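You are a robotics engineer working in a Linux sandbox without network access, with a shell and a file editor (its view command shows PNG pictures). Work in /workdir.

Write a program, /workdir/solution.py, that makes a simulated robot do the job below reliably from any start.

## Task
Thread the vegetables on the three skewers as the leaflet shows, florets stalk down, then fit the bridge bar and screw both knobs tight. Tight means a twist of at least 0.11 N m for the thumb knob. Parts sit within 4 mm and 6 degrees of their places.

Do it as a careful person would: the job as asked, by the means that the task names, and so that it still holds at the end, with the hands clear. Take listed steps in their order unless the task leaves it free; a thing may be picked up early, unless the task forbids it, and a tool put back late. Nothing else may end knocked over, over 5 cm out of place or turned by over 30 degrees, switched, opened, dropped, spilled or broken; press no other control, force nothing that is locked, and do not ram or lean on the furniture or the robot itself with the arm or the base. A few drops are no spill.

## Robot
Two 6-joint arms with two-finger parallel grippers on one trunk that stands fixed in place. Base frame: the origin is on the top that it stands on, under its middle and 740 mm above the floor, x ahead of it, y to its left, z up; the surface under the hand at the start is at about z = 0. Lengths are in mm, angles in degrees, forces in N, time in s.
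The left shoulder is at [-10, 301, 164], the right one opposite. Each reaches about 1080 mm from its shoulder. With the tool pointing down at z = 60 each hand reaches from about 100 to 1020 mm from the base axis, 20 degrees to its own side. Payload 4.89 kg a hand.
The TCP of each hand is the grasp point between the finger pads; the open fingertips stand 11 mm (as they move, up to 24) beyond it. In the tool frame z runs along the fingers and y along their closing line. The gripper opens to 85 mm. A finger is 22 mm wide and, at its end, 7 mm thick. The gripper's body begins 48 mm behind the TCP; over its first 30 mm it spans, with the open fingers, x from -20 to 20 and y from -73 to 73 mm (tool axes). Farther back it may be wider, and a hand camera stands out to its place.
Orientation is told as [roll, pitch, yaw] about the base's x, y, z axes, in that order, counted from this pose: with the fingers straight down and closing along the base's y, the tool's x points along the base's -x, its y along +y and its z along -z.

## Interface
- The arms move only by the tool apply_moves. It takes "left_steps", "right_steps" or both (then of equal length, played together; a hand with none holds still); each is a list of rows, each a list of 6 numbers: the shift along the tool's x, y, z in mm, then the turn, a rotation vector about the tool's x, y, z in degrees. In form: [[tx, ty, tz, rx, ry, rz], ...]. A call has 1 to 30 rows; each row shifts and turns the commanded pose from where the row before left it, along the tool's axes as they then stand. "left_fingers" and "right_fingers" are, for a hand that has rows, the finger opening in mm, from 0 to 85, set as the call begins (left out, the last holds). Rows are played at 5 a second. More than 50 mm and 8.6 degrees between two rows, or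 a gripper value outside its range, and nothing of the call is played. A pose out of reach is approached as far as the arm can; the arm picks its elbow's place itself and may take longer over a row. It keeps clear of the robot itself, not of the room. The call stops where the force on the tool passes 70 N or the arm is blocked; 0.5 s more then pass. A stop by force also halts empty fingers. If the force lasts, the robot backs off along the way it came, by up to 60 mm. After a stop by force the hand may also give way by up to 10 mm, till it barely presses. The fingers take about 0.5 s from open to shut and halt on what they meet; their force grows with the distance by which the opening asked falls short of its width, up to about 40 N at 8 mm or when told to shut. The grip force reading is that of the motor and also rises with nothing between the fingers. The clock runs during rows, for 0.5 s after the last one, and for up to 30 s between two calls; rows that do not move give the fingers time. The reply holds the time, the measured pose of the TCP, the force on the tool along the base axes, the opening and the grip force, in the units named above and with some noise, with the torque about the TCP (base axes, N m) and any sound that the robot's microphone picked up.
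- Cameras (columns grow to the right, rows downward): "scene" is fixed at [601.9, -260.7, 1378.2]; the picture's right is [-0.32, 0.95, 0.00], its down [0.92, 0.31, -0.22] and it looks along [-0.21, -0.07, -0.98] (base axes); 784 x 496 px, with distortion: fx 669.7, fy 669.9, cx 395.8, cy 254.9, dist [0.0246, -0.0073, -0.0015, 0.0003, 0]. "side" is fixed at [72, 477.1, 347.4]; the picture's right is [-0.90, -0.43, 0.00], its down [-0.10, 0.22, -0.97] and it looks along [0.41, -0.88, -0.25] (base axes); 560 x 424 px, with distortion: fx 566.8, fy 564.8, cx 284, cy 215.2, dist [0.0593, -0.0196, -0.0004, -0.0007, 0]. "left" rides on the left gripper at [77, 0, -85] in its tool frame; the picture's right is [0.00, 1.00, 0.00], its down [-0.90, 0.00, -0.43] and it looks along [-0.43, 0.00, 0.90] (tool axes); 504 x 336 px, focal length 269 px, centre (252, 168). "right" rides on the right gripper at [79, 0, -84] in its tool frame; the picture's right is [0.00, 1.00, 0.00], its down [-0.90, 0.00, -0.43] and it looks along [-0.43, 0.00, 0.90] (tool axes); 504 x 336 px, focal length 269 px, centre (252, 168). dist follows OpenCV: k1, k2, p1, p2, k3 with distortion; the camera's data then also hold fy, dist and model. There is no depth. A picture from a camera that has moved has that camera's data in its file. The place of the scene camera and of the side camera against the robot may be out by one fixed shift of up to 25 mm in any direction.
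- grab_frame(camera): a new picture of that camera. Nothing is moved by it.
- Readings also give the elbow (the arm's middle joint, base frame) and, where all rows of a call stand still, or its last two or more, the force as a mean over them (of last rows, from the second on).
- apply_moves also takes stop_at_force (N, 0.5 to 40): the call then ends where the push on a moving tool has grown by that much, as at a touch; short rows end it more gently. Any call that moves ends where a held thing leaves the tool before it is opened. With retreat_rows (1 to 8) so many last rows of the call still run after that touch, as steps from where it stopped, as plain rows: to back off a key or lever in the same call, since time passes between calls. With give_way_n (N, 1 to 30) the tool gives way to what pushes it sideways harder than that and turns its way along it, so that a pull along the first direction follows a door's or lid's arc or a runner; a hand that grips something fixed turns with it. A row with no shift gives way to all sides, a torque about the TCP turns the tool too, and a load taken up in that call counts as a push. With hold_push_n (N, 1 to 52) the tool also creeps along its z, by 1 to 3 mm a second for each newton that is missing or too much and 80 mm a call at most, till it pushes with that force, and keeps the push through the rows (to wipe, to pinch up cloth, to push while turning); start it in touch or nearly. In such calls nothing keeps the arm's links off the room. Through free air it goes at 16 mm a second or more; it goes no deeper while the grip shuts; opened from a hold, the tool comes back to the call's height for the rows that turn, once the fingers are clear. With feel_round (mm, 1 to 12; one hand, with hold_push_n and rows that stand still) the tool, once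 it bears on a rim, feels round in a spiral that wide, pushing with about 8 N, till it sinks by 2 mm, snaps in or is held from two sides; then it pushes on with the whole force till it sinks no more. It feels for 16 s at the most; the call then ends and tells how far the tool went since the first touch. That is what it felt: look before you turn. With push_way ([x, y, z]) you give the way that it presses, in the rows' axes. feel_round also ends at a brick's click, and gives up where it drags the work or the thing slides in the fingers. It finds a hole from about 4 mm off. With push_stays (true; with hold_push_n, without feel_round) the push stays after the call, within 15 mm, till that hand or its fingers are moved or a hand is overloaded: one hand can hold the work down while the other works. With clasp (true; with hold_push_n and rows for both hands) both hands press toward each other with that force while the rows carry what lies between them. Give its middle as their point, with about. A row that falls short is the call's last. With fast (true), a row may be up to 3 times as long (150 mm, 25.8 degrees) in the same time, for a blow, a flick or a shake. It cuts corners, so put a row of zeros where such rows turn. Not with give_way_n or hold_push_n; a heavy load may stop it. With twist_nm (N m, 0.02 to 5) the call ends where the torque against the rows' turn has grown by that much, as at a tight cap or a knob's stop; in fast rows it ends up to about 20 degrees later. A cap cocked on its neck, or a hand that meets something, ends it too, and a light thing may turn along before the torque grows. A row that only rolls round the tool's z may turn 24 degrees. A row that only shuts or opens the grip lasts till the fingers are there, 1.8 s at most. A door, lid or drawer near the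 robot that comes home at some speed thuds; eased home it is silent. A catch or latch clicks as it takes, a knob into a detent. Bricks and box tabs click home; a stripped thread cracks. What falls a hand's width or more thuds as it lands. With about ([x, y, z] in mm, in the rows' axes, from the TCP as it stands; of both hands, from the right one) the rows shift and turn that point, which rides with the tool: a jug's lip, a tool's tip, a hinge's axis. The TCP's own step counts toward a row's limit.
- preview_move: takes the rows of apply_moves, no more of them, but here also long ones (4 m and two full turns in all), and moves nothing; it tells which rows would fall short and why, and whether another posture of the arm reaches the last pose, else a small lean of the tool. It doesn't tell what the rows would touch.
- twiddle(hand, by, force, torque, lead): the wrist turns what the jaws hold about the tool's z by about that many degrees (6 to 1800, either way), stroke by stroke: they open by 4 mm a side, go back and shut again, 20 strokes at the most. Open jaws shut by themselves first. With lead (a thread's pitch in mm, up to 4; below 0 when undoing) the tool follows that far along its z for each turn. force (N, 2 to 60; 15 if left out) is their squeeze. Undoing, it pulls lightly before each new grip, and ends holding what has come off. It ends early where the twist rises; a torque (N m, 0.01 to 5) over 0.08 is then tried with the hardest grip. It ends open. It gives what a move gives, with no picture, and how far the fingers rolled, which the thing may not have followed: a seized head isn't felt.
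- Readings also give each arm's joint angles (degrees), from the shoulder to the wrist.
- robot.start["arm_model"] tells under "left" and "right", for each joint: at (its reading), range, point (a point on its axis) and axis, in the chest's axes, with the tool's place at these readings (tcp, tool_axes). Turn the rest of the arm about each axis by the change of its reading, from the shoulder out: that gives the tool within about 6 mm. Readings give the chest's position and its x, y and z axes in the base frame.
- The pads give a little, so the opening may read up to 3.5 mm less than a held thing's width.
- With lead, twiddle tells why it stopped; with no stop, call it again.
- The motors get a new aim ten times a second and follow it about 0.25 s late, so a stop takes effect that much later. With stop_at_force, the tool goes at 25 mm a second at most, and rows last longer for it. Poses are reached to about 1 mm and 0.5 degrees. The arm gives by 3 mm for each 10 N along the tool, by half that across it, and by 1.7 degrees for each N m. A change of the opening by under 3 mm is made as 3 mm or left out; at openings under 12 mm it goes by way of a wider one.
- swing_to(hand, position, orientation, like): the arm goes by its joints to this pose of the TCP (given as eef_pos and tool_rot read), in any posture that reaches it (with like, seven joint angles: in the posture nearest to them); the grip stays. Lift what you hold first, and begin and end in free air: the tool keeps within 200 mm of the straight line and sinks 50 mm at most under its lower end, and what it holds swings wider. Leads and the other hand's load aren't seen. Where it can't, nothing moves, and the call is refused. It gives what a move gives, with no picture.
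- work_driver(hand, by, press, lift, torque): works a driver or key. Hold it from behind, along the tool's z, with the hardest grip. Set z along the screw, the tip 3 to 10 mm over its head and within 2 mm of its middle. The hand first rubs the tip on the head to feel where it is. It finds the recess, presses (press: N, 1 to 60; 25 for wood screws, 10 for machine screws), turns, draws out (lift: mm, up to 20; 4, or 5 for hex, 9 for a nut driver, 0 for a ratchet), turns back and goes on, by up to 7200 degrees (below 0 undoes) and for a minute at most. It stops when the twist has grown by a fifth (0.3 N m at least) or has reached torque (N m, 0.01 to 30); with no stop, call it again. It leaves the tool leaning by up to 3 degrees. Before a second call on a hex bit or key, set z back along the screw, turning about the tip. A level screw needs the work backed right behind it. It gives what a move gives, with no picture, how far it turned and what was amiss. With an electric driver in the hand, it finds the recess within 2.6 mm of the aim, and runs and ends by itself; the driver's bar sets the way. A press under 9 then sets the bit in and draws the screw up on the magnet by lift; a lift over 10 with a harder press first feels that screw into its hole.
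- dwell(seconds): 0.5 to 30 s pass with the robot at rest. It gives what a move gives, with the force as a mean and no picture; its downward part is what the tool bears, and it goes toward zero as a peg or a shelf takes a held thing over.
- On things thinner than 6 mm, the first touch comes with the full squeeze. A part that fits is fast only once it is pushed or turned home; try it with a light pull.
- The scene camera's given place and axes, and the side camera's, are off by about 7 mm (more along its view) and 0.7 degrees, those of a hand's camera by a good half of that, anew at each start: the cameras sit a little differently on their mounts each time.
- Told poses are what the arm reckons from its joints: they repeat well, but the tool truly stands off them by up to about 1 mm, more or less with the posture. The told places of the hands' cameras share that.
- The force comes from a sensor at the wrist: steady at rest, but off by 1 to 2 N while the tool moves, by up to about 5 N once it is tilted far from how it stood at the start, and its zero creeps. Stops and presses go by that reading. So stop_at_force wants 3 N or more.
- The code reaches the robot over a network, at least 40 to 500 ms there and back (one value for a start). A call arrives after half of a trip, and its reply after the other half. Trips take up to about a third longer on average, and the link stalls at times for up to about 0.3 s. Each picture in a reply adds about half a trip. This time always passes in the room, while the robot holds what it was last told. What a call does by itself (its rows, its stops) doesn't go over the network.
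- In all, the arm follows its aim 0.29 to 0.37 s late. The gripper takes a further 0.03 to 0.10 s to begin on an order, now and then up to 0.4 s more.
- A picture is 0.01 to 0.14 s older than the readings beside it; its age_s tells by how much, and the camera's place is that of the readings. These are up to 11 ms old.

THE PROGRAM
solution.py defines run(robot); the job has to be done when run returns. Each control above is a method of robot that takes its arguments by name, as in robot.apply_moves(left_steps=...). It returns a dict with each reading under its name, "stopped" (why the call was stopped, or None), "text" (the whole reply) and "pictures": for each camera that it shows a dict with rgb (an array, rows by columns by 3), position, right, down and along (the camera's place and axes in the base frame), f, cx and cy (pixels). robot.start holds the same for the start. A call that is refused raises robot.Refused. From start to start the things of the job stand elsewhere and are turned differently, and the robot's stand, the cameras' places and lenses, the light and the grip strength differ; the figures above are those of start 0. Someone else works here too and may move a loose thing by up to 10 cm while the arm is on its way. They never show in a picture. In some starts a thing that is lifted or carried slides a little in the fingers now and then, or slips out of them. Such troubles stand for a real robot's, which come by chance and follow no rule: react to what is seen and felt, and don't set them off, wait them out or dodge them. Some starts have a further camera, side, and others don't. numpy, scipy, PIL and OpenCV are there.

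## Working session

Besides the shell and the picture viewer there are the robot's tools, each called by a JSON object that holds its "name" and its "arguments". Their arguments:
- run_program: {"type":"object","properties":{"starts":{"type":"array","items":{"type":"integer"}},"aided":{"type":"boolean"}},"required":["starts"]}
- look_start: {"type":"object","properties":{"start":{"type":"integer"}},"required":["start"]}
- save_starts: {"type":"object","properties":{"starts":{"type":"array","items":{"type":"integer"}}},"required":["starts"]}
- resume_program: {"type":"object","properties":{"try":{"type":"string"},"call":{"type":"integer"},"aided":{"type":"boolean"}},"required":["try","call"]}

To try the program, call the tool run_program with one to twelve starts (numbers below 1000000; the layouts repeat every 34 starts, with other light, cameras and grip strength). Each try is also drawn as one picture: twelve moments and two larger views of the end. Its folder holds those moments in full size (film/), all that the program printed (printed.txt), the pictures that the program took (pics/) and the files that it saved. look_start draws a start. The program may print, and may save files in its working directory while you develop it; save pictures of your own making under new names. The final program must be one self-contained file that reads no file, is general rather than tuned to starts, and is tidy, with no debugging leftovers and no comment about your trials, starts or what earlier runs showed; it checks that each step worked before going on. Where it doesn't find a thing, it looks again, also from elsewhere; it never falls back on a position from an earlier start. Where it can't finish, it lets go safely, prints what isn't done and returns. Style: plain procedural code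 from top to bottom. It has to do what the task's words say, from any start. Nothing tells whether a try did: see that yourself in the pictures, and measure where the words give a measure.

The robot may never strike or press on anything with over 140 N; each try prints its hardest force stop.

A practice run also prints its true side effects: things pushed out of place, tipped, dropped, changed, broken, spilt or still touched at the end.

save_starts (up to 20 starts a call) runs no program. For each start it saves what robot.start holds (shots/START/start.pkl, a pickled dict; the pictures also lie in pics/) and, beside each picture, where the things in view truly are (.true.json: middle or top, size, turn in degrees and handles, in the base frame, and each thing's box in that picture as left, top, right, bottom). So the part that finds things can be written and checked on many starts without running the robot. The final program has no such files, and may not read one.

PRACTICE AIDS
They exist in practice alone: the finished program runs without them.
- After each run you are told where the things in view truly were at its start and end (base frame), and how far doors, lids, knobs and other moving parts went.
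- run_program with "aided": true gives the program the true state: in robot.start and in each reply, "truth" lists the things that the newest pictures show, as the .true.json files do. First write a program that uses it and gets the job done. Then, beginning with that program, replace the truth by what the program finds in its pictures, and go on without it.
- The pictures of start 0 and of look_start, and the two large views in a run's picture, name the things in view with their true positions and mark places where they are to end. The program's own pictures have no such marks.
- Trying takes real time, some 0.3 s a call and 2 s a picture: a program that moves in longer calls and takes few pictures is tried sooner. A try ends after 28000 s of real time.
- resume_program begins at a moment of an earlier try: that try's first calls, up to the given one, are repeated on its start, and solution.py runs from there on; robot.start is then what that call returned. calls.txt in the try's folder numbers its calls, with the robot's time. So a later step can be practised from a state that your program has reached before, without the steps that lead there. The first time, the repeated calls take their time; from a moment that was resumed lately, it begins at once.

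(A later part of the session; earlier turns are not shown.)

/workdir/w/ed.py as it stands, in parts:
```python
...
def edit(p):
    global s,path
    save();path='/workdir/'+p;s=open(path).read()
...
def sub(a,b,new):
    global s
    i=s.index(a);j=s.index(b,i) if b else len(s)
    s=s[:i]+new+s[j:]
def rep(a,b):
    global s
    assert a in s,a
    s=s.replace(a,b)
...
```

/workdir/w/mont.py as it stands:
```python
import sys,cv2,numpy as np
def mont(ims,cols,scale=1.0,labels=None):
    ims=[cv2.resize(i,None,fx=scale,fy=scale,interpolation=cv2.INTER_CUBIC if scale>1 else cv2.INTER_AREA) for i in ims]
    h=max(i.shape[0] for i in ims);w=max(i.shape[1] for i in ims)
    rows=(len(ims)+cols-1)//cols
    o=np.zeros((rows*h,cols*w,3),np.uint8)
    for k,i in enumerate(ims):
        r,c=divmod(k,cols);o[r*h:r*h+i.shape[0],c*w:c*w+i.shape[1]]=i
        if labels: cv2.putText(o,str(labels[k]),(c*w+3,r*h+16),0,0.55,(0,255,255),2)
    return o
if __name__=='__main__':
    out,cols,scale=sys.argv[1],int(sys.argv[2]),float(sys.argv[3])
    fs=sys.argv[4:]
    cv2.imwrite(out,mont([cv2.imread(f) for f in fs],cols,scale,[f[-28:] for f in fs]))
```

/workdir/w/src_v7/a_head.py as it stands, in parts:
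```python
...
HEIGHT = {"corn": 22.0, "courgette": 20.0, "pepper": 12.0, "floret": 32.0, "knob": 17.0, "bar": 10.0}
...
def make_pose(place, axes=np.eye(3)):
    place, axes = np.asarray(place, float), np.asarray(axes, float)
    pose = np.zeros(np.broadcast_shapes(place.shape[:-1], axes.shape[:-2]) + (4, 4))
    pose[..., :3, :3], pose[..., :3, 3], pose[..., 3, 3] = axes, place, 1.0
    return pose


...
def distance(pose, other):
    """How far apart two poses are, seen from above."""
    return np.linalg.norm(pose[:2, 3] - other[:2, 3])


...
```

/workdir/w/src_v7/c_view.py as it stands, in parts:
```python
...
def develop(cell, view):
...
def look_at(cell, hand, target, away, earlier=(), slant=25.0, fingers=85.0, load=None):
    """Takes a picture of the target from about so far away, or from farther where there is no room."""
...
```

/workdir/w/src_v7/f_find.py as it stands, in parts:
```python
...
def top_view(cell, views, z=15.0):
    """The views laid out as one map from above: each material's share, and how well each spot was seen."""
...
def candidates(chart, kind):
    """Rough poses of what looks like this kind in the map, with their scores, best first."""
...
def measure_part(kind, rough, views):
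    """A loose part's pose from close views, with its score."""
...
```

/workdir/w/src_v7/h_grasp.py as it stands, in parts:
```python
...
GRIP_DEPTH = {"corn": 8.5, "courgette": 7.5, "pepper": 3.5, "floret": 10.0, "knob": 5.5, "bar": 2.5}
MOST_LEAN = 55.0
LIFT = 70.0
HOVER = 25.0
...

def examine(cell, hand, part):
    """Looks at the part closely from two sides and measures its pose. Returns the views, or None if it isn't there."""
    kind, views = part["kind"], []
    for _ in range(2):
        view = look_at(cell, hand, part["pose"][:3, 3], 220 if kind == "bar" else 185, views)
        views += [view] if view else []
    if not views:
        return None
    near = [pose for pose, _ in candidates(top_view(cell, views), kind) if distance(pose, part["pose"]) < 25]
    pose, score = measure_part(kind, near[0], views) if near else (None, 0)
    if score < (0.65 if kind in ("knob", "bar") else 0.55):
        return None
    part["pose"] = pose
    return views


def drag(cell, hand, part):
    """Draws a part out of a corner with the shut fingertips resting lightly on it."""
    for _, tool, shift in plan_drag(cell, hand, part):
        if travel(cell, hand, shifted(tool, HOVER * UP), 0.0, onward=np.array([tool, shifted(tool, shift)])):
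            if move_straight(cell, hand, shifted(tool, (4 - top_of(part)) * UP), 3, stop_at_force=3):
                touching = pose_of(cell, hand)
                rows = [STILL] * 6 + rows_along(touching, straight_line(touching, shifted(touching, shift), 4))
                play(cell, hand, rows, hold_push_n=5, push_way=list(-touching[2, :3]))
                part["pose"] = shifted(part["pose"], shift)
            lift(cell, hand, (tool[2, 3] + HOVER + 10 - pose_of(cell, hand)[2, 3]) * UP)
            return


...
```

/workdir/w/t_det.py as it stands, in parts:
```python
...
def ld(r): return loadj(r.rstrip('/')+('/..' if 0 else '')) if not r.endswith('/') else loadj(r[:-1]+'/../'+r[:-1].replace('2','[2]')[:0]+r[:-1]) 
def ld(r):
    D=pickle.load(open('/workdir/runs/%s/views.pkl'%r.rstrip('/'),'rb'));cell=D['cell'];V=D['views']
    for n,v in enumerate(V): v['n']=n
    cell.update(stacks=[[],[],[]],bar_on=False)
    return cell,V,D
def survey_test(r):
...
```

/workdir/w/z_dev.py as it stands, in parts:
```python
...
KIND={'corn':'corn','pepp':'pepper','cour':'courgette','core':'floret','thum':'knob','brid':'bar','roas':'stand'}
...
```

View /workdir/w/a.png

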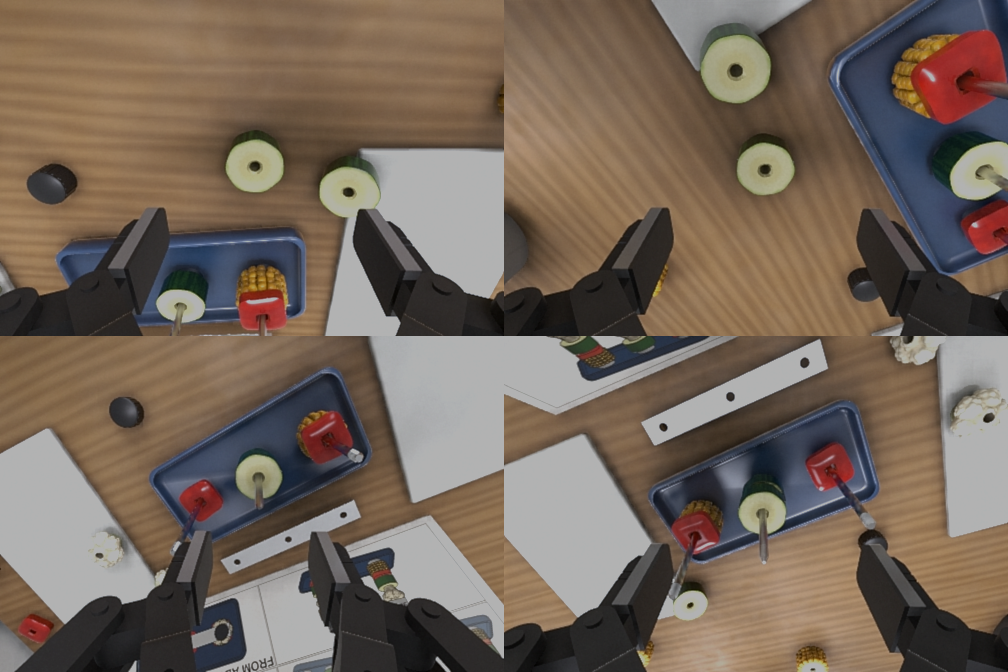

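```bash
cd /workdir; cat > w/t_cross.py <<'E'
from t_det import *
import re,time
for r in sys.argv[1:]:
    try: cell,V,D=ld(r)
    except Exception as e: print(r,e);continue
    cell.setdefault('leaflets',[])
    for l in open('runs/%s/log.txt'%r):
        m=re.search(r'measure_part (\w+) \[([^\]]*)\].*score ([\d.]+) v\[([^\]]*)\]',l)
        if not m or m[1] not in('floret','courgette','corn'): continue
        c=np.array(m[2].split(),float);views=[V[int(n)] for n in m[4].split(',')]
        T=[t for v in views for t in v['all'] or [] if np.linalg.norm(np.array(t['centre'][:2])-c[:2])<15]
        true=KIND.get(T[0]['name'][:4]) if T else None
        for v in views: develop(cell,v)
        ch=top_view(cell,views);out=[]
        for k in('floret','courgette','corn'):
            near=[(p,s) for p,s in candidates(ch,k) if np.linalg.norm(p[:2,3]-c[:2])<25]
            t0=time.time()
            p,s=measure_part(k,near[0][0] if near else make_pose([c[0],c[1],HEIGHT[k]/2]),views)
            out.append('%s %.2f %.2f %.1fs'%(k[:4],near[0][1] if near else 0,s,time.time()-t0))
        print(r,'asked',m[1],'true',true,T[0]['tilt'] if T else '',' | '.join(out),flush=True)
        for v in views: [v.pop(k) for k in('maps','rgb','tone')]
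E
ls runs/*/views.pkl | wc -l; ls -d runs/02[5-9]* runs/03* | tr '\n' ' '
(timeout 550 python w/t_cross.py 042_start40 042_start47 042_start49 042_start58 042_start59 > w/c1.txt &
timeout 550 python w/t_cross.py 042_start64 037_start17 037_start20 037_start22 037_start4 > w/c2.txt; wait); cat w/c1.txt w/c2.txt | sort -k5,5 -k3,3 | cut -c5-120
```

```text
47
runs/025_start13 runs/026_start13 runs/027_start13 runs/027_start2 runs/028_start13 runs/029_start13 runs/030_start0 runs/030_start1 runs/030_start10 runs/030_start23 runs/031_start1 runs/032_start23 runs/033_start23 runs/034_start1 runs/035_start23 runs/036_start23 runs/037_start17 runs/037_start20 runs/037_start22 runs/037_start4 runs/038_start20 runs/039_start20 start17 asked corn true corn 0 flor 0.00 0.52 0.5s | cour 0.00 0.33 0.3s | corn 0.57 0.84 0.0s
start17 asked corn true corn 0 flor 0.00 0.52 0.5s | cour 0.00 0.43 0.3s | corn 0.61 0.85 0.0s
start17 asked corn true corn 0 flor 0.00 0.53 0.5s | cour 0.00 0.30 0.3s | corn 0.58 0.80 0.0s
start20 asked corn true corn 0 flor 0.00 0.52 0.5s | cour 0.00 0.37 0.3s | corn 0.60 0.84 0.0s
start20 asked corn true corn 20 flor 0.00 0.49 0.5s | cour 0.00 0.34 0.3s | corn 0.74 0.77 0.0s
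start22 asked corn true corn 0 flor 0.00 0.45 0.4s | cour 0.00 0.49 0.3s | corn 0.60 0.76 0.0s
start22 asked corn true corn 0 flor 0.00 0.49 0.5s | cour 0.00 0.46 0.3s | corn 0.61 0.77 0.0s
start22 asked corn true corn 0 flor 0.00 0.50 0.5s | cour 0.00 0.36 0.3s | corn 0.60 0.82 0.0s
start4 asked corn true corn 0 flor 0.00 0.52 0.4s | cour 0.00 0.36 0.3s | corn 0.60 0.85 0.0s
start4 asked corn true corn 0 flor 0.00 0.53 0.4s | cour 0.00 0.42 0.3s | corn 0.60 0.82 0.0s
start4 asked corn true corn 0 flor 0.00 0.55 0.4s | cour 0.00 0.37 0.3s | corn 0.61 0.88 0.0s
start40 asked corn true corn 22 flor 0.00 0.54 0.5s | cour 0.00 0.39 0.3s | corn 0.77 0.83 0.0s
start47 asked corn true corn 0 flor 0.00 0.53 0.5s | cour 0.00 0.41 0.3s | corn 0.61 0.84 0.0s
start47 asked corn true corn 15 flor 0.00 0.53 0.5s | cour 0.00 0.38 0.3s | corn 0.69 0.86 0.0s
start47 asked corn true corn 19 flor 0.00 0.53 0.5s | cour 0.00 0.38 0.3s | corn 0.66 0.83 0.0s
start49 asked corn true corn 0 flor 0.00 0.52 0.5s | cour 0.00 0.35 0.3s | corn 0.61 0.86 0.0s
start49 asked corn true corn 0 flor 0.00 0.54 0.5s | cour 0.00 0.43 0.3s | corn 0.63 0.83 0.0s
start49 asked corn true corn 13 flor 0.00 0.50 0.5s | cour 0.00 0.39 0.3s | corn 0.61 0.84 0.0s
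start58 asked corn true corn 0 flor 0.00 0.51 0.5s | cour 0.00 0.40 0.3s | corn 0.62 0.83 0.0s
start58 asked corn true corn 0 flor 0.00 0.52 0.4s | cour 0.00 0.34 0.3s | corn 0.61 0.84 0.0s
start58 asked corn true corn 0 flor 0.00 0.54 0.4s | cour 0.00 0.40 0.3s | corn 0.60 0.80 0.0s
start59 asked corn true corn 0 flor 0.00 0.51 0.5s | cour 0.00 0.32 0.3s | corn 0.61 0.79 0.0s
start59 asked corn true corn 0 flor 0.00 0.53 0.4s | cour 0.00 0.38 0.3s | corn 0.59 0.81 0.0s
start59 asked corn true corn 0 flor 0.00 0.54 0.5s | cour 0.00 0.38 0.3s | corn 0.60 0.85 0.0s
start59 asked corn true corn 0 flor 0.00 0.56 0.5s | cour 0.00 0.42 0.3s | corn 0.60 0.84 0.0s
start59 asked corn true corn 0 flor 0.00 0.56 0.5s | cour 0.00 0.44 0.3s | corn 0.62 0.86 0.0s
start59 asked corn true corn 0 flor 0.00 0.57 0.5s | cour 0.00 0.43 0.3s | corn 0.60 0.87 0.0s
start64 asked corn true corn 0 flor 0.00 0.53 0.5s | cour 0.00 0.40 0.3s | corn 0.61 0.86 0.0s
start64 asked corn true corn 0 flor 0.00 0.55 0.4s | cour 0.00 0.43 0.3s | corn 0.64 0.88 0.0s
start64 asked corn true corn 0 flor 0.00 0.55 0.5s | cour 0.00 0.50 0.3s | corn 0.67 0.88 0.0s
start17 asked courgette true courgette 0 flor 0.00 0.46 0.5s | cour 0.98 0.83 0.0s | corn 0.00 0.31 0.3s
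start17 asked courgette true courgette 0 flor 0.00 0.47 0.5s | cour 0.97 0.85 0.0s | corn 0.00 0.30 0.3s
start17 asked courgette true courgette 0 flor 0.00 0.59 0.5s | cour 0.98 0.84 0.0s | corn 0.00 0.40 0.3s
start20 asked courgette true courgette 0 flor 0.00 0.44 0.5s | cour 0.95 0.74 0.0s | corn 0.00 0.38 0.3s
start20 asked courgette true courgette 0 flor 0.00 0.46 0.4s | cour 0.96 0.78 0.0s | corn 0.00 0.40 0.3s
start20 asked courgette true courgette 0 flor 0.00 0.57 0.5s | cour 1.00 0.70 0.0s | corn 0.00 0.38 0.3s
start22 asked courgette true courgette 0 flor 0.00 0.43 0.4s | cour 0.98 0.72 0.0s | corn 0.00 0.31 0.3s
start22 asked courgette true courgette 0 flor 0.00 0.44 0.4s | cour 0.98 0.72 0.0s | corn 0.00 0.31 0.3s
start22 asked courgette true courgette 0 flor 0.00 0.55 0.5s | cour 0.98 0.75 0.0s | corn 0.00 0.40 0.3s
start4 asked courgette true courgette 0 flor 0.00 0.50 0.4s | cour 0.96 0.84 0.0s | corn 0.00 0.32 0.3s
start4 asked courgette true courgette 0 flor 0.00 0.58 0.5s | cour 0.95 0.82 0.0s | corn 0.00 0.42 0.3s
start4 asked courgette true courgette 21 flor 0.00 0.55 0.5s | cour 0.93 0.78 0.0s | corn 0.00 0.38 0.3s
start40 asked courgette true courgette 0 flor 0.00 0.56 0.5s | cour 0.98 0.82 0.0s | corn 0.00 0.43 0.3s
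start40 asked courgette true courgette 21 flor 0.00 0.52 0.5s | cour 0.90 0.78 0.0s | corn 0.00 0.30 0.3s
start47 asked courgette true courgette 0 flor 0.00 0.44 0.5s | cour 0.93 0.85 0.0s | corn 0.00 0.32 0.3s
start47 asked courgette true courgette 0 flor 0.00 0.55 0.5s | cour 0.78 0.74 0.0s | corn 0.00 0.19 0.3s
start47 asked courgette true courgette 0 flor 0.00 0.56 0.4s | cour 0.98 0.83 0.0s | corn 0.00 0.42 0.3s
start49 asked courgette true courgette 0 flor 0.00 0.47 0.4s | cour 0.97 0.83 0.0s | corn 0.00 0.33 0.3s
start49 asked courgette true courgette 0 flor 0.00 0.47 0.4s | cour 0.98 0.87 0.0s | corn 0.00 0.34 0.3s
start49 asked courgette true courgette 17 flor 0.00 0.53 0.5s | cour 0.96 0.79 0.0s | corn 0.00 0.42 0.3s
start58 asked courgette true courgette 0 flor 0.00 0.40 0.5s | cour 0.48 0.48 0.3s | corn 0.00 0.35 0.3s
start58 asked courgette true courgette 0 flor 0.00 0.45 0.4s | cour 0.93 0.81 0.0s | corn 0.00 0.31 0.3s
start58 asked courgette true courgette 0 flor 0.00 0.47 0.4s | cour 0.97 0.83 0.0s | corn 0.00 0.29 0.3s
start58 asked courgette true courgette 13 flor 0.00 0.49 0.4s | cour 0.98 0.74 0.0s | corn 0.00 0.41 0.3s
start59 asked courgette true courgette 0 flor 0.00 0.48 0.4s | cour 0.97 0.88 0.0s | corn 0.00 0.31 0.3s
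start59 asked courgette true courgette 0 flor 0.00 0.48 0.4s | cour 0.97 0.90 0.0s | corn 0.00 0.30 0.3s
start59 asked courgette true courgette 0 flor 0.00 0.61 0.5s | cour 0.97 0.78 0.0s | corn 0.00 0.42 0.3s
start64 asked courgette true courgette 0 flor 0.00 0.47 0.4s | cour 0.97 0.82 0.0s | corn 0.00 0.29 0.3s
start64 asked courgette true courgette 0 flor 0.00 0.47 0.4s | cour 0.98 0.83 0.0s | corn 0.00 0.33 0.3s
start64 asked courgette true courgette 0 flor 0.00 0.48 0.4s | cour 0.97 0.85 0.0s | corn 0.00 0.27 0.3s
start40 asked floret true courgette 0 flor 0.28 0.56 0.5s | cour 0.97 0.84 0.0s | corn 0.00 0.39 0.3s
start40 asked courgette true floret 56 flor 0.64 0.68 0.5s | cour 0.27 0.49 0.3s | corn 0.00 0.43 0.3s
start17 asked floret true floret 0 flor 0.73 0.72 0.0s | cour 0.00 0.40 0.3s | corn 0.00 0.47 0.3s
start17 asked floret true floret 0 flor 0.73 0.75 0.0s | cour 0.00 0.31 0.3s | corn 0.00 0.46 0.3s
start17 asked floret true floret 0 flor 0.78 0.77 0.0s | cour 0.00 0.29 0.3s | corn 0.00 0.49 0.3s
start20 asked floret true floret 0 flor 0.88 0.74 0.0s | cour 0.00 0.36 0.3s | corn 0.00 0.46 0.3s
start20 asked floret true floret 0 flor 0.89 0.74 0.0s | cour 0.00 0.32 0.3s | corn 0.00 0.49 0.3s
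start20 asked floret true floret 0 flor 0.91 0.71 0.0s | cour 0.00 0.33 0.3s | corn 0.00 0.46 0.3s
start22 asked floret true floret 0 flor 0.84 0.64 0.5s | cour 0.00 0.31 0.3s | corn 0.00 0.35 0.3s
start22 asked floret true floret 0 flor 0.89 0.69 0.0s | cour 0.00 0.36 0.3s | corn 0.00 0.46 0.3s
start22 asked floret true floret 0 flor 0.90 0.68 0.5s | cour 0.00 0.40 0.3s | corn 0.00 0.46 0.3s
start4 asked floret true floret 0 flor 0.83 0.72 0.0s | cour 0.00 0.34 0.3s | corn 0.00 0.38 0.3s
start4 asked floret true floret 0 flor 0.86 0.71 0.0s | cour 0.00 0.36 0.3s | corn 0.00 0.48 0.3s
start4 asked floret true floret 0 flor 0.87 0.73 0.0s | cour 0.00 0.31 0.3s | corn 0.00 0.50 0.3s
start47 asked floret true floret 0 flor 0.74 0.77 0.0s | cour 0.00 0.36 0.3s | corn 0.00 0.47 0.3s
start47 asked floret true floret 0 flor 0.81 0.75 0.0s | cour 0.00 0.30 0.3s | corn 0.00 0.40 0.3s
start47 asked floret true floret 0 flor 0.83 0.74 0.0s | cour 0.00 0.29 0.3s | corn 0.00 0.34 0.3s
start47 asked floret true floret 0 flor 0.83 0.76 0.0s | cour 0.00 0.36 0.3s | corn 0.00 0.49 0.3s
start49 asked floret true floret 0 flor 0.64 0.75 0.0s | cour 0.00 0.33 0.3s | corn 0.00 0.34 0.3s
start49 asked floret true floret 0 flor 0.77 0.72 0.0s | cour 0.00 0.38 0.3s | corn 0.00 0.33 0.3s
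start49 asked floret true floret 0 flor 0.90 0.60 0.5s | cour 0.00 0.36 0.3s | corn 0.00 0.43 0.3s
start58 asked floret true floret 0 flor 0.73 0.68 0.5s | cour 0.00 0.32 0.3s | corn 0.00 0.34 0.3s
start58 asked floret true floret 0 flor 0.83 0.73 0.0s | cour 0.00 0.31 0.3s | corn 0.00 0.36 0.3s
start58 asked floret true floret 0 flor 0.90 0.74 0.0s | cour 0.00 0.37 0.3s | corn 0.00 0.49 0.3s
start59 asked floret true floret 0 flor 0.82 0.74 0.0s | cour 0.00 0.36 0.3s | corn 0.00 0.35 0.3s
start59 asked floret true floret 0 flor 0.85 0.77 0.0s | cour 0.00 0.28 0.3s | corn 0.00 0.49 0.3s
start59 asked floret true floret 0 flor 0.89 0.76 0.0s | cour 0.00 0.34 0.3s | corn 0.00 0.48 0.3s
start64 asked floret true floret 0 flor 0.87 0.69 0.0s | cour 0.00 0.33 0.3s | corn 0.00 0.49 0.3s
start64 asked floret true floret 0 flor 0.88 0.73 0.0s | cour 0.00 0.35 0.3s | corn 0.00 0.49 0.3s
start64 asked floret true floret 0 flor 0.90 0.79 0.0s | cour 0.00 0.35 0.3s | corn 0.00 0.48 0.3s
start64 asked floret true floret 0 flor 0.92 0.72 0.0s | cour 0.00 0.38 0.3s | corn 0.00 0.48 0.3s
start64 asked floret true floret 56 flor 0.75 0.83 0.5s | cour 0.00 0.35 0.3s | corn 0.00 0.45 0.3s
```

```bash
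cd /workdir; cat > w/t1.py <<'E'
from t_det import *
for r in ['042_start40','042_start47','042_start49','042_start58','042_start59','042_start64']: survey_test(r)
E
python w/t1.py | grep -E "start|floret|courg|knob|bar" | cut -c1-150; grep -E "look_round" runs/042_start40/log.txt | head -3 | cut -c1-200;  grep -nE "measure_part|NOT THERE|look_round" runs/042_start58/log.txt | cut -c1-170 | grep -B1 -A2 "NOT THERE"
```

```text
042_start40
   courgette 0.93 0.51 0.66 | 0: 
   floret    0.45 0.61 0.41 | 3: 0.70(cour) 0.57(cour) 0.37(cour)
   knob      0.84 0.97 | 8: 0.75(-24,643) 0.75(-69,643) 0.58(-21,550) 0.57(-21,601)
   bar       0.94 | 18: 0.67(356,247) 0.64(-108,-244) 0.59(80,526) 0.59(356,397)
042_start47
   courgette 0.97 0.79 0.93 | 0: 
   floret    0.76 0.81 0.76 | 2: 0.37(cour) 0.32(cour)
   knob      0.85 0.86 | 10: 0.58(99,888) 0.57(228,582) 0.56(-8,594) 0.55(-8,558)
   bar       0.94 | 22: 0.82(222,606) 0.82(222,573) 0.78(222,669) 0.77(90,621)
042_start49
   courgette 0.92 0.95 0.96 | 0: 
   floret    0.84 0.83 0.91 | 0: 
   knob      0.85 0.71 | 9: 0.73(-16,636) 0.72(34,636) 0.64(409,-245) 0.61(31,543)
   bar       0.96 | 20: 0.60(409,-320) 0.58(127,558) 0.58(100,-299) 0.58(121,519)
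042_start58
   courgette 0.95 0.96 0.98 | 0: 
   floret    0.89 0.85 0.89 | 0: 
   knob      0.77 0.85 | 8: 0.74(-4,657) 0.73(-52,657) 0.62(-4,561) 0.57(-1,615)
   bar       0.92 | 28: 0.60(91,579) 0.59(373,-311) 0.57(97,543) 0.57(373,324)
042_start59
   courgette 1.00 0.94 0.95 | 0: 
   floret    0.89 0.89 0.89 | 0: 
   knob      0.76 0.94 | 8: 0.71(-16,661) 0.71(34,661) 0.61(34,565) 0.58(37,619)
   bar       0.95 | 18: 0.63(-46,250) 0.62(415,-286) 0.60(412,301) 0.59(124,541)
042_start64
   courgette 0.94 0.93 0.94 | 0: 
   floret    0.72 0.84 0.90 | 0: 
   knob      0.81 0.71 | 13: 0.57(-5,595) 0.50(-86,421) 0.49(369,-244) 0.47(75,499)
   bar       0.95 | 24: 0.77(87,610) 0.70(369,274) 0.64(87,574) 0.63(102,-55)
 382  358   look_round [([284.0, -3.0], 0.72, 0), ([281.0, -315.0], 0.47, 0)]
 459  428   look_round []
 519  472   look_round []
45: 328  310    measure_part courgette [564.8 132.2  10. ] tilt 0.0 yaw 133.0 score 0.48 v[51, 52] err [-75.2  25.2   0. ] true tilt 0 yaw 81.0
46: 328  310   examine NOT THERE [563. 132.  10.]
48: 336  317   look_round [([188.0, 168.0], 0.95, 0), ([638.0, 108.0], 0.95, 0)]
49: 347  325    measure_part courgette [187.3 167.2  10. ] tilt 0.0 yaw 2.2 score 0.83 v[55, 56] err [-0.7  0.2 -0. ] true tilt 0 yaw 20.0
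```

```bash
cd /workdir; cat > w/e1.py <<'E'
from ed import *
edit('src/h_grasp.py')
sub('def examine(','def drag(','''def examine(cell, hand, part):
    """Looks at the part closely from two sides and measures its pose. Returns the views, or None if it isn't there
    or another kind's shape fits it better."""
    kind, views, fits = part["kind"], [], {}
    for _ in range(2):
        view = look_at(cell, hand, part["pose"][:3, 3], 220 if kind == "bar" else 185, views)
        views += [view] if view else []
    if not views:
        return None
    chart = top_view(cell, views)
    for other in LOOK_ALIKE if kind in LOOK_ALIKE else [kind]:
        near = [pose for pose, _ in candidates(chart, other) if distance(pose, part["pose"]) < 25]
        fits[other] = measure_part(other, near[0], views) if near else (None, 0)
    pose, score = fits[kind]
    if score < max(0.65 if kind in ("knob", "bar") else 0.55, *(fit[1] for fit in fits.values())):
        return None
    part["pose"] = pose
    return views


''')
rep('''MOST_LEAN = 55.0
''','''LOOK_ALIKE = ("corn", "courgette", "floret")
MOST_LEAN = 55.0
''')
E
(cd w; python e1.py); sh w/build.sh; cat src/b_arm.py src/d_calib.py
```

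```text
1786 solution.py
# ---------------------------------------------------------------- the arms and what they must keep clear of

SIDE = {"left": -1, "right": 1}
OTHER = {"left": "right", "right": "left"}
UPPER_ARM, FOREARM, WRIST_OFFSET, WRIST_LINK, TOOL_LENGTH = 425.0, 392.0, 134.0, 100.0, 242.0
JOINT_LOW = np.array([-165.0, -90.0, 16.0, -60.0, 22.0, -171.0])
JOINT_HIGH = np.array([165.0, 108.0, 161.0, 265.0, 158.0, 171.0])
JOINT_SWEEP = np.array([10.0, 10.0, 8.0, 5.0, 4.0, 1.5])
PARKED = {"left": np.array([-15.0, -15.0, 95.0, 80.0, 90.0, 0.0]),
          "right": np.array([75.0, 0.0, 40.0, 40.0, 90.0, 0.0])}
PALM = -48.0
HAND_MARGINS = (0.0, 8.0, 29.0, 4.0, 4.0, 4.0)
ARM_FOOT = (100.0, 70.0)
MAST = [((0, 0, 0), (0, 0, 90), 50), ((65, 0, 112), (-115, 0, 112), 40), ((5, 0, 115), (-250, 0, 1050), 30)]


def fingertip(opening):
    """How far the fingertips stand beyond the TCP."""
    return np.sqrt(57.5 ** 2 - (opening / 2 - 5.5) ** 2) - 33.0


def arm_links(cell, hand, joints):
    """The tool's poses, and the links as (end, end, radius), for rows of joint angles."""
    q, side = np.radians(np.atleast_2d(joints)), SIDE[hand]
    swing = side * q[:, 0]
    ahead = np.stack([np.cos(swing), np.sin(swing), 0 * swing], 1)
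    across = side * np.cross(UP, ahead)
    pitch = q[:, 1] + q[:, 2] - q[:, 3]
    upper, fore, link = [np.sin(a)[:, None] * ahead + np.cos(a)[:, None] * UP
                         for a in (q[:, 1], q[:, 1] + q[:, 2], pitch + np.pi / 2)]
    shoulder = cell["shoulder"][hand] + 0 * ahead
    elbow = shoulder + UPPER_ARM * upper
    wrist1 = elbow + FOREARM * fore
    wrist2 = wrist1 + WRIST_OFFSET * across
    wrist3 = wrist2 + WRIST_LINK * link
    bend = np.stack([pitch, -side * (q[:, 4] - np.pi / 2), -side * q[:, 5]], 1)
    axes = (Rotation.from_rotvec(swing[:, None] * UP) * Rotation.from_euler("YXZ", bend)).as_matrix() @ TOOL_DOWN
    along = axes[:, :, 2]
    links = [(shoulder - 130 * UP, shoulder + 30 * UP, 64), (shoulder, shoulder + 168 * across, 64),
             (shoulder + 138 * across, elbow + 138 * across, 54), (elbow + 168 * across, elbow + 10 * across, 64),
             (elbow + 7 * across, wrist1 + 7 * across, 43), (wrist1 - 28 * across, wrist2, 43),
             (wrist2 - 33 * link, wrist3, 43), (wrist3 - 33 * along, wrist3 + 125 * along, 42)]
    return make_pose(wrist3 + TOOL_LENGTH * along, axes), links


def solve_joints(cell, hand, poses):
    """Joint angles for these tool poses, and which of the poses are in reach."""
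    poses, side = np.reshape(poses, (-1, 4, 4)), SIDE[hand]
    wrist = poses[:, :3, 3] - TOOL_LENGTH * poses[:, :3, 2] - cell["shoulder"][hand]
    out = np.sqrt(np.maximum(wrist[:, 0] ** 2 + wrist[:, 1] ** 2 - WRIST_OFFSET ** 2, 0))
    swing = np.arctan2(wrist[:, 1], wrist[:, 0]) - side * np.arctan2(WRIST_OFFSET, out)
    m = Rotation.from_rotvec(-swing[:, None] * UP).as_matrix() @ poses[:, :3, :3] @ TOOL_DOWN
    pitch = np.arctan2(m[:, 0, 2], m[:, 2, 2])
    r, z = out - WRIST_LINK * np.cos(pitch), wrist[:, 2] + WRIST_LINK * np.sin(pitch)
    elbow = np.arccos(np.clip((r * r + z * z - UPPER_ARM ** 2 - FOREARM ** 2) / (2 * UPPER_ARM * FOREARM), -1, 1))
    lift = np.arctan2(r, z) - np.arctan2(FOREARM * np.sin(elbow), UPPER_ARM + FOREARM * np.cos(elbow))
    q = np.degrees(np.stack([side * swing, lift, elbow, lift + elbow - pitch,
                             np.pi / 2 + side * np.arcsin(np.clip(m[:, 1, 2], -1, 1)),
                             -side * np.arctan2(m[:, 1, 0], m[:, 1, 1])], 1))
    return q, (out > 70) & np.all((q >= JOINT_LOW) & (q <= JOINT_HIGH), axis=1)


def hand_balls(opening):
    """Balls (x, y, z, radius) in the tool frame that cover the gripper; the fingers' come first."""
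    y, tip = opening / 2, fingertip(opening)
    balls = [(x, s * (y + 6), tip - back, 6.5) for s in (-1, 1) for x in (-5, 5) for back in (6.5, 17, 28)]
    for s in (-1, 1):
        balls += [(0, s * (y + 9), tip - 44, 15), (0, s * (y + 22), tip - 52, 14), (0, s * 55, -82, 17),
                  (0, s * (y + 77) / 2, (tip - 134) / 2, 15), (0, s * (y + 20) / 2, (tip - 128) / 2, 21),
                  (0, s * 20, -76, 27), (-42, s * 9, -92, 18), (-42, s * 9, -112, 18)]
    return np.array(balls + [(81, 0, -99, 23), (52, 0, -114, 14)], float)


def load_balls(kind, grip):
    """Balls in the tool frame that cover a held part."""
    if kind == "bar":
        middles, radius = [(x, 0, 0) for x in np.linspace(-72, 72, 9)], 13.0
    else:
        radius = min(HEIGHT[kind], 20.0) / 2 + 1
        ring = WIDTH[kind] / 2 - radius + 2
        middles = [(ring * np.cos(a), ring * np.sin(a), z) for a in np.arange(8) * np.pi / 4
                   for z in {radius - 1 - HEIGHT[kind] / 2, HEIGHT[kind] / 2 - radius + 1}]
    return np.c_[carry(grip, np.array(middles, float)), np.full(len(middles), radius)]


def rod_distance(points, end, other_end):
    along = np.asarray(other_end, float) - end
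    offset = points - end
    share = np.clip(np.sum(offset * along, -1) / np.maximum(np.sum(along * along, -1), 1e-9), 0, 1)
    return np.linalg.norm(offset - share[..., None] * along, axis=-1)


def skewer_foot(stand, index):
    return carry(stand, np.array([[(index - 1) * SKEWER_PITCH, 0.0, 0.0]]))[0]


def stack_top(cell, index):
    return COLLAR_TOP + sum(HEIGHT[kind] for kind in cell["stacks"][index])


def room_distance(cell, points):
    """Distance from the walls, from the standing leaflets and from the mast."""
    x, y, z = np.moveaxis(points, -1, 0)
    gap = np.minimum(cell["far_wall"] - x, y - cell["side_wall"])
    for front, low, high in cell["leaflets"]:
        beside = np.maximum(low - y, y - high)
        before = np.maximum((front - x) * 0.89 + z * 0.45, np.maximum(z - 270, front - x))
        under = np.minimum(np.minimum(-before - 10, z - 6), beside + 45)
        gap = np.minimum(gap, np.hypot(np.maximum(np.maximum(before, under), 0), np.maximum(beside, 0)))
    for end, other_end, radius in MAST:
        gap = np.minimum(gap, rod_distance(points, np.array(end), other_end) - radius)
    return gap


def stand_distance(cell, points, spare=None):
    """Distance from the stand and from what is threaded on it, but for the skewer that is worked on."""
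    if cell["stand"] is None:
        return np.full(points.shape[:-1], np.inf)
    x, y, z = np.moveaxis((points - cell["stand"][:3, 3]) @ cell["stand"][:3, :3], -1, 0)
    outside = np.maximum(abs(x) - 101, abs(y) - 46)
    gap = np.hypot(outside, np.maximum(z - 10, 0)) - 4
    gap = np.where(outside < 0, np.minimum(gap, z - TRAY_FLOOR), gap)
    for index, stack in enumerate(cell["stacks"]):
        if index != spare:
            off = np.hypot(x - (index - 1) * SKEWER_PITCH, y)
            skewer = (14.0, SKEWER_TOP + 8) if cell["bar_on"] else (3.5, SKEWER_TOP)
            for radius, height in (skewer, (23.0 if stack else 12.0, stack_top(cell, index))):
                gap = np.minimum(gap, np.hypot(np.maximum(off - radius, 0), np.maximum(z - height, 0)))
    return gap


def clearance(cell, hand, joints, opening, load=None, spare=None, floor=0.0):
    """For each row of joint angles, the least room that is left beyond the usual margins."""
    pose, links = arm_links(cell, hand, joints)
    balls = hand_balls(opening) if load is None else np.vstack([hand_balls(opening), load])
    points, radii = [carry(pose, balls[:, :3])], [balls[:, 3]]
    for (end, other_end, radius), count in zip(links[:0:-1], (6, 5, 6, 10, 5, 10, 4)):
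        points.append(end[:, None] + np.linspace(0, 1, count)[:, None] * (other_end - end)[:, None])
        radii.append(np.full(count, radius + 5.0))
    points, radii = np.concatenate(points, 1), np.concatenate(radii)
    gap = np.minimum(room_distance(cell, points) - 6, stand_distance(cell, points, spare) - 2)
    gap = np.minimum(gap, points[..., 2] - floor)
    other_pose, other_links = arm_links(cell, OTHER[hand], joints_of(cell, OTHER[hand]))
    hand_rod = (other_pose[:, :3, 3] - 30 * other_pose[:, :3, 2], other_pose[:, :3, 3] - 90 * other_pose[:, :3, 2], 95)
    is_hand = np.arange(len(radii)) < len(balls)
    for (end, other_end, radius), margin in itertools.zip_longest(other_links + [hand_rod], HAND_MARGINS, fillvalue=4.0):
        gap = np.minimum(gap, rod_distance(points, end[0], other_end[0]) - radius - 7 - margin * is_hand)
    own = [(slice(len(balls)), link, margin) for link, margin in zip(links, HAND_MARGINS)]
    own += [(slice(len(balls), len(balls) + 11), link, 4.0) for link in links[:3]]
    for some, (end, other_end, radius), margin in own + [(slice(len(balls) + 11, len(balls) + 27), links[0], 16.0)]:
        gap[:, some] = np.minimum(gap[:, some], rod_distance(points[:, some], end[:, None], other_end[:, None]) - radius - margin)
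    for shoulder in cell["shoulder"].values():
        off = np.linalg.norm(points[..., :2] - shoulder[:2], axis=-1)
        gap = np.minimum(gap, np.hypot(np.maximum(off - ARM_FOOT[0], 0), np.maximum(points[..., 2] - ARM_FOOT[1], 0)))
    return np.min(gap - radii, axis=1)


def joint_line(start, end, step=12.0):
    count = max(1, int(np.ceil(np.linalg.norm((end - start) * JOINT_SWEEP) / step)))
    return start + np.linspace(0, 1, count + 1)[:, None] * (end - start)


def shortest_free_chain(nodes, is_free):
    """The shortest chain of these postures from the first to the second whose every link is free, or None."""
    cost, checked = np.linalg.norm((nodes[:, None] - nodes) * JOINT_SWEEP, axis=2) + 60, set()
    for _ in range(500):
        before = csgraph.dijkstra(cost, indices=1, return_predecessors=True)[1]
        if before[0] < 0:
            break
        chain = [0]
        while chain[-1] != 1:
            chain.append(before[chain[-1]])
        for a, b in zip(chain, chain[1:]):
            if (a, b) not in checked and not is_free(nodes[a], nodes[b]):
                cost[a, b] = cost[b, a] = 0
                break
            checked.add((a, b))
        else:
            return list(nodes[chain])
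    return None


def find_path(cell, hand, goal, opening, load=None):
    """Postures that lead from where the arm is to the goal through free air, or None. Near its ends the path
    may be as cramped as they are; elsewhere it keeps a wide margin if it can, else a narrow one."""
    ends = np.array([joints_of(cell, hand), goal])

    def room(joints):
        return clearance(cell, hand, joints, opening, load, floor=50.0)

    def is_free(a, b):
        line = joint_line(a, b)
        wrist = arm_links(cell, hand, line)[1][7][0] - cell["shoulder"][hand]
        away = np.linalg.norm((line[:, None] - ends) * JOINT_SWEEP, axis=2)
        wanted = np.minimum(margin, np.min(end_room - 1.5 + 0.04 * away, axis=1))
        return np.hypot(wrist[:, 0], wrist[:, 1]).min() > 1.1 * WRIST_OFFSET and np.all(room(line) >= wanted)

    end_room, margin = room(ends), 14.0
    if is_free(*ends):
        return list(ends)
    ways_out = itertools.product((0, -60), (0, -25, 25), (40, 90, 160, 250))
    raised, reached = solve_joints(cell, hand, [shifted(arm_links(cell, hand, ends)[0], way) for way in ways_out])
    nodes = np.vstack([ends, raised[reached & (room(raised) > 5)]])
    dice = np.random.default_rng(0)
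    for spread, margin in ((0.3, 14.0), (0.8, 14.0), (0.5, 6.0), (1.5, 6.0)):
        extra = ends[0] + dice.random((300, 6)) * (goal - ends[0]) + spread * dice.normal(size=(300, 6)) * [25, 25, 25, 25, 15, 30]
        extra[:, 3] = extra[:, 1] + extra[:, 2] - spread * dice.normal(size=300) * 20
        extra = extra[np.all((extra > JOINT_LOW) & (extra < JOINT_HIGH), axis=1)]
        nodes = np.vstack([nodes, extra[room(extra) > 17][:40]])
        chain = shortest_free_chain(nodes, is_free)
        if chain:
            return chain
    return None


def straight_line(start, end, step=45.0):
    spin = turn_between(start[:3, :3], end[:3, :3])
    shift = end[:3, 3] - start[:3, 3]
    count = max(1, int(np.ceil(max(np.linalg.norm(shift) / step, np.linalg.norm(spin) / 8.5))))
    share = np.arange(1, count + 1)[:, None] / count
    return make_pose(start[:3, 3] + share * shift, start[:3, :3] @ turn(share * spin))


# ---------------------------------------------------------------- moving

STILL = [0.0] * 6


def joints_of(cell, hand):
    return np.delete(cell["reading"][hand + "_joint angles"], 2).astype(float)


def as_if_parked(cell, hand):
    return dict(cell, reading=dict(cell["reading"], **{hand + "_joint angles": np.insert(PARKED[hand], 2, 0)}))


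def feasible(cell, hand, poses, opening, load=None, spare=None, floor=0.0):
    """The room that is left at each of these tool poses; far below 0 where one is out of reach."""
    joints, reached = solve_joints(cell, hand, poses)
    room = np.full(len(joints), -999.0)
    if reached.any():
        room[reached] = clearance(cell, hand, joints[reached], opening, load, spare, floor)
    return room.reshape(np.shape(poses)[:-2])


def pose_of(cell, hand):
    return make_pose(cell["reading"][hand + "_eef_pos"], tool_axes(*cell["reading"][hand + "_tool_rot"]))


def opening_of(cell, hand):
    return cell["reading"][hand + "_gripper_width"]


def rows_along(start, poses):
    steps = np.linalg.inv(np.concatenate([[start], poses[:-1]])) @ poses
    return np.c_[steps[:, :3, 3], Rotation.from_matrix(steps[:, :3, :3]).as_rotvec(degrees=True)].tolist()


def play(cell, hand, rows, fingers=None, **options):
    """Plays the rows. Returns why they were stopped, or None."""
    if fingers is not None:
        options[hand + "_fingers"] = float(np.clip(fingers, 0, 85))
    for first in range(0, len(rows), 30):
        try:
            cell["reading"] = cell["robot"].apply_moves(**{hand + "_steps": rows[first:first + 30]}, **options)
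        except cell["robot"].Refused as refusal:
            return str(refusal)
        if cell["reading"]["stopped"]:
            break
    return cell["reading"]["stopped"]


def set_fingers(cell, hand, opening):
    play(cell, hand, [STILL] * 3, opening)


def move_straight(cell, hand, pose, step=45.0, **options):
    start = pose_of(cell, hand)
    return play(cell, hand, rows_along(start, straight_line(start, pose, step)) + [STILL] * 2, **options)


def lift(cell, hand, by, step=20.0):
    return move_straight(cell, hand, shifted(pose_of(cell, hand), by), step)


def path_poses(cell, hand, path):
    """The tool's poses along a chain of postures, each at most a row's length from the last."""
    fine = arm_links(cell, hand, np.vstack([joint_line(a, b, 1.5) for a, b in zip(path, path[1:])]))[0]
    steps = np.array(rows_along(fine[0], fine))
    length = np.cumsum(np.maximum(np.linalg.norm(steps[:, :3], axis=1) / 44, np.linalg.norm(steps[:, 3:], axis=1) / 7.4))
    marks = np.linspace(0, length[-1], max(1, int(np.ceil(length[-1]))) + 1)[1:]
    poses = [pose_of(cell, hand)]
    for pose in fine[np.minimum(np.searchsorted(length, marks), len(fine) - 1)]:
        poses += list(straight_line(poses[-1], pose, 49.0))
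    return np.array(poses[1:])


def robot_agrees(cell, hand, poses):
    """Asks the robot whether it can go through these poses without meeting itself."""
    keep = np.unique(np.linspace(0, len(poses) - 1, min(len(poses), 30)).round().astype(int))
    try:
        reply = cell["robot"].preview_move(**{hand + "_steps": rows_along(pose_of(cell, hand), poses[keep])})
    except cell["robot"].Refused:
        return True
    return "fall short" not in reply["text"]


def fingers_can_move(cell, hand, opening):
    """Whether the fingers have room to go to this opening where the hand is."""
    room = [clearance(cell, hand, joints_of(cell, hand), each)[0] for each in np.linspace(opening_of(cell, hand), opening, 5)]
    return min(room) > min(6.0, room[0] - 1)


def travel(cell, hand, goal, fingers=None, load=None, onward=None):
    """Takes the tool through free air to a pose. Returns whether it got there."""
    if fingers is not None:
        if not fingers_can_move(cell, hand, fingers):
            travel(cell, hand, shifted(pose_of(cell, hand), 60 * UP))
        if fingers < opening_of(cell, hand) - 10:
            set_fingers(cell, hand, fingers)
    joints, reached = solve_joints(cell, hand, goal)
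    path = find_path(cell, hand, joints[0], max(opening_of(cell, hand), fingers or 0), load) if reached[0] else None
    if path is None:
        return False
    poses = path_poses(cell, hand, path)
    if not robot_agrees(cell, hand, poses if onward is None else np.concatenate([poses, onward])):
        return False
    stopped = play(cell, hand, rows_along(pose_of(cell, hand), poses) + [STILL] * 2, fingers)
    return not stopped and np.linalg.norm(pose_of(cell, hand)[:3, 3] - goal[:3, 3]) < 8


def park(cell, hand):
    if np.abs(joints_of(cell, hand) - PARKED[hand]).max() < 4:
        return True
    return travel(cell, hand, arm_links(cell, hand, PARKED[hand])[0][0])


# ---------------------------------------------------------------- how a hand's camera sits on its mount

def features(view):
    if "features" not in view:
        grey = np.clip(view["rgb"].mean(2), 0, 255).astype(np.uint8)
        finder = cv2.SIFT_create(700, contrastThreshold=0.02, enable_precise_upscale=True)
        points, looks = finder.detectAndCompute(grey, cv2.erode(view["free"], np.ones((9, 9), np.uint8)))
        view["features"] = np.reshape([point.pt for point in points], (-1, 2)) + 0.5, looks
    return view["features"]


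def meeting(eye, way, other_eye, other_way):
    """For pairs of sight lines: by how much they miss each other (radians), and where they come closest."""
    base = other_eye - eye
    normal, other_normal = np.cross(unit(base), way), np.cross(unit(base), other_way)
    miss = np.sum(normal * other_way, -1) / np.sqrt(np.sum(normal ** 2 + other_normal ** 2, -1) + 1e-9)
    across = np.cross(way, other_way)
    reach = np.sum(np.cross(base, other_way) * across, -1) / (np.sum(across ** 2, -1) + 1e-12)
    return miss, eye + reach[..., None] * way


def shared_points(view, other):
    """The pixels at which two views show the same spots."""
    (pixels, looks), (other_pixels, other_looks) = features(view), features(other)
    if min(len(pixels), len(other_pixels)) < 10 or np.linalg.norm(view["eye"][:3, 3] - other["eye"][:3, 3]) < 30:
        return np.zeros((0, 2, 2))
    pairs = np.reshape([(pixels[best.queryIdx], other_pixels[best.trainIdx])
                        for best, second in cv2.BFMatcher().knnMatch(looks, other_looks, k=2)
                        if best.distance < 0.75 * second.distance], (-1, 2, 2))
    miss, spots = meeting(view["eye"][:3, 3], rays(view, pairs[:, 0]), other["eye"][:3, 3], rays(other, pairs[:, 1]))
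    return pairs[(abs(miss) < 0.035) & (spots[:, 2] > -40) & (spots[:, 2] < 0.8 * view["eye"][2, 3])]


def calibrate(cell, hand, views):
    """Finds the camera's true place on the hand, as that at which the views' sight lines meet best."""
    told, ways, weights = [], [], []
    for view, other in itertools.combinations(views, 2):
        pairs = shared_points(view, other)
        if len(pairs) >= 10:
            told += [(view["told"], other["told"])] * len(pairs)
            ways += list(unit(np.concatenate([(pairs - view["middle"]) / view["f"], np.ones((len(pairs), 2, 1))], -1)))
            weights += [view["f"] * min(1.0, np.sqrt(40 / len(pairs)))] * len(pairs)
    if len(told) < 60:
        return False
    told, ways = np.array(told), np.array(ways)

    def misses(error):
        eyes = told @ make_pose(error[:3], turn(error[3:]))
        sight = np.einsum("nkij,nkj->nki", eyes[..., :3, :3], ways)
        return np.r_[weights * meeting(eyes[:, 0, :3, 3], sight[:, 0], eyes[:, 1, :3, 3], sight[:, 1])[0],
                     error / [15, 15, 15, 1.5, 1.5, 1.5]]

    error = np.zeros(6)
    for scale in (2.0, 0.3):
        error = optimize.least_squares(misses, error, loss="cauchy", f_scale=scale).x
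    cell["camera_error"][hand] = make_pose(error[:3], turn(error[3:]))
    cell["calibrated"].add(hand)
    for view in views:
        develop(cell, view)
    return True
```

```bash
cd /workdir; cat > w/t1.py <<'E'
from t_det import *
import ds,re
G=ds.__dict__
rows=[np.array(l.split(' twists ')[1].split('[')[0].split()[1:],float) for l in open('runs/042_start47/log.txt') if ' twists 4' in l]
it=iter(rows);n=[0]
def tw(c,h): n[0]+=1;return next(it)
G.update(twists=tw,move_straight=lambda *a,**k:None,play=lambda *a,**k:None,set_fingers=lambda *a:None,turn_knob=lambda *a:print('tk'))
for k in range(12): n[0]=0;print(G['tighten']({}, 'left', np.eye(4)),n[0],end='; ')
cell,V,D=ld('042_start40');vs=[V[44],V[45]]
for v in vs: develop(cell,v)
for kind in('floret','courgette'):
    it2=iter(vs);G['look_at']=lambda *a,**k:next(it2)
    print(kind,G['examine'](cell,'left',{'kind':kind,'pose':make_pose([263,-64,12])}) is not None)
E
python w/t1.py
```

```text
1 5; 0 2; 0 3; 0 3; 0 3; 0 2; 0 2; 0 2; 0 3; 0 2; 0 3; 0 3; floret False
courgette True
```

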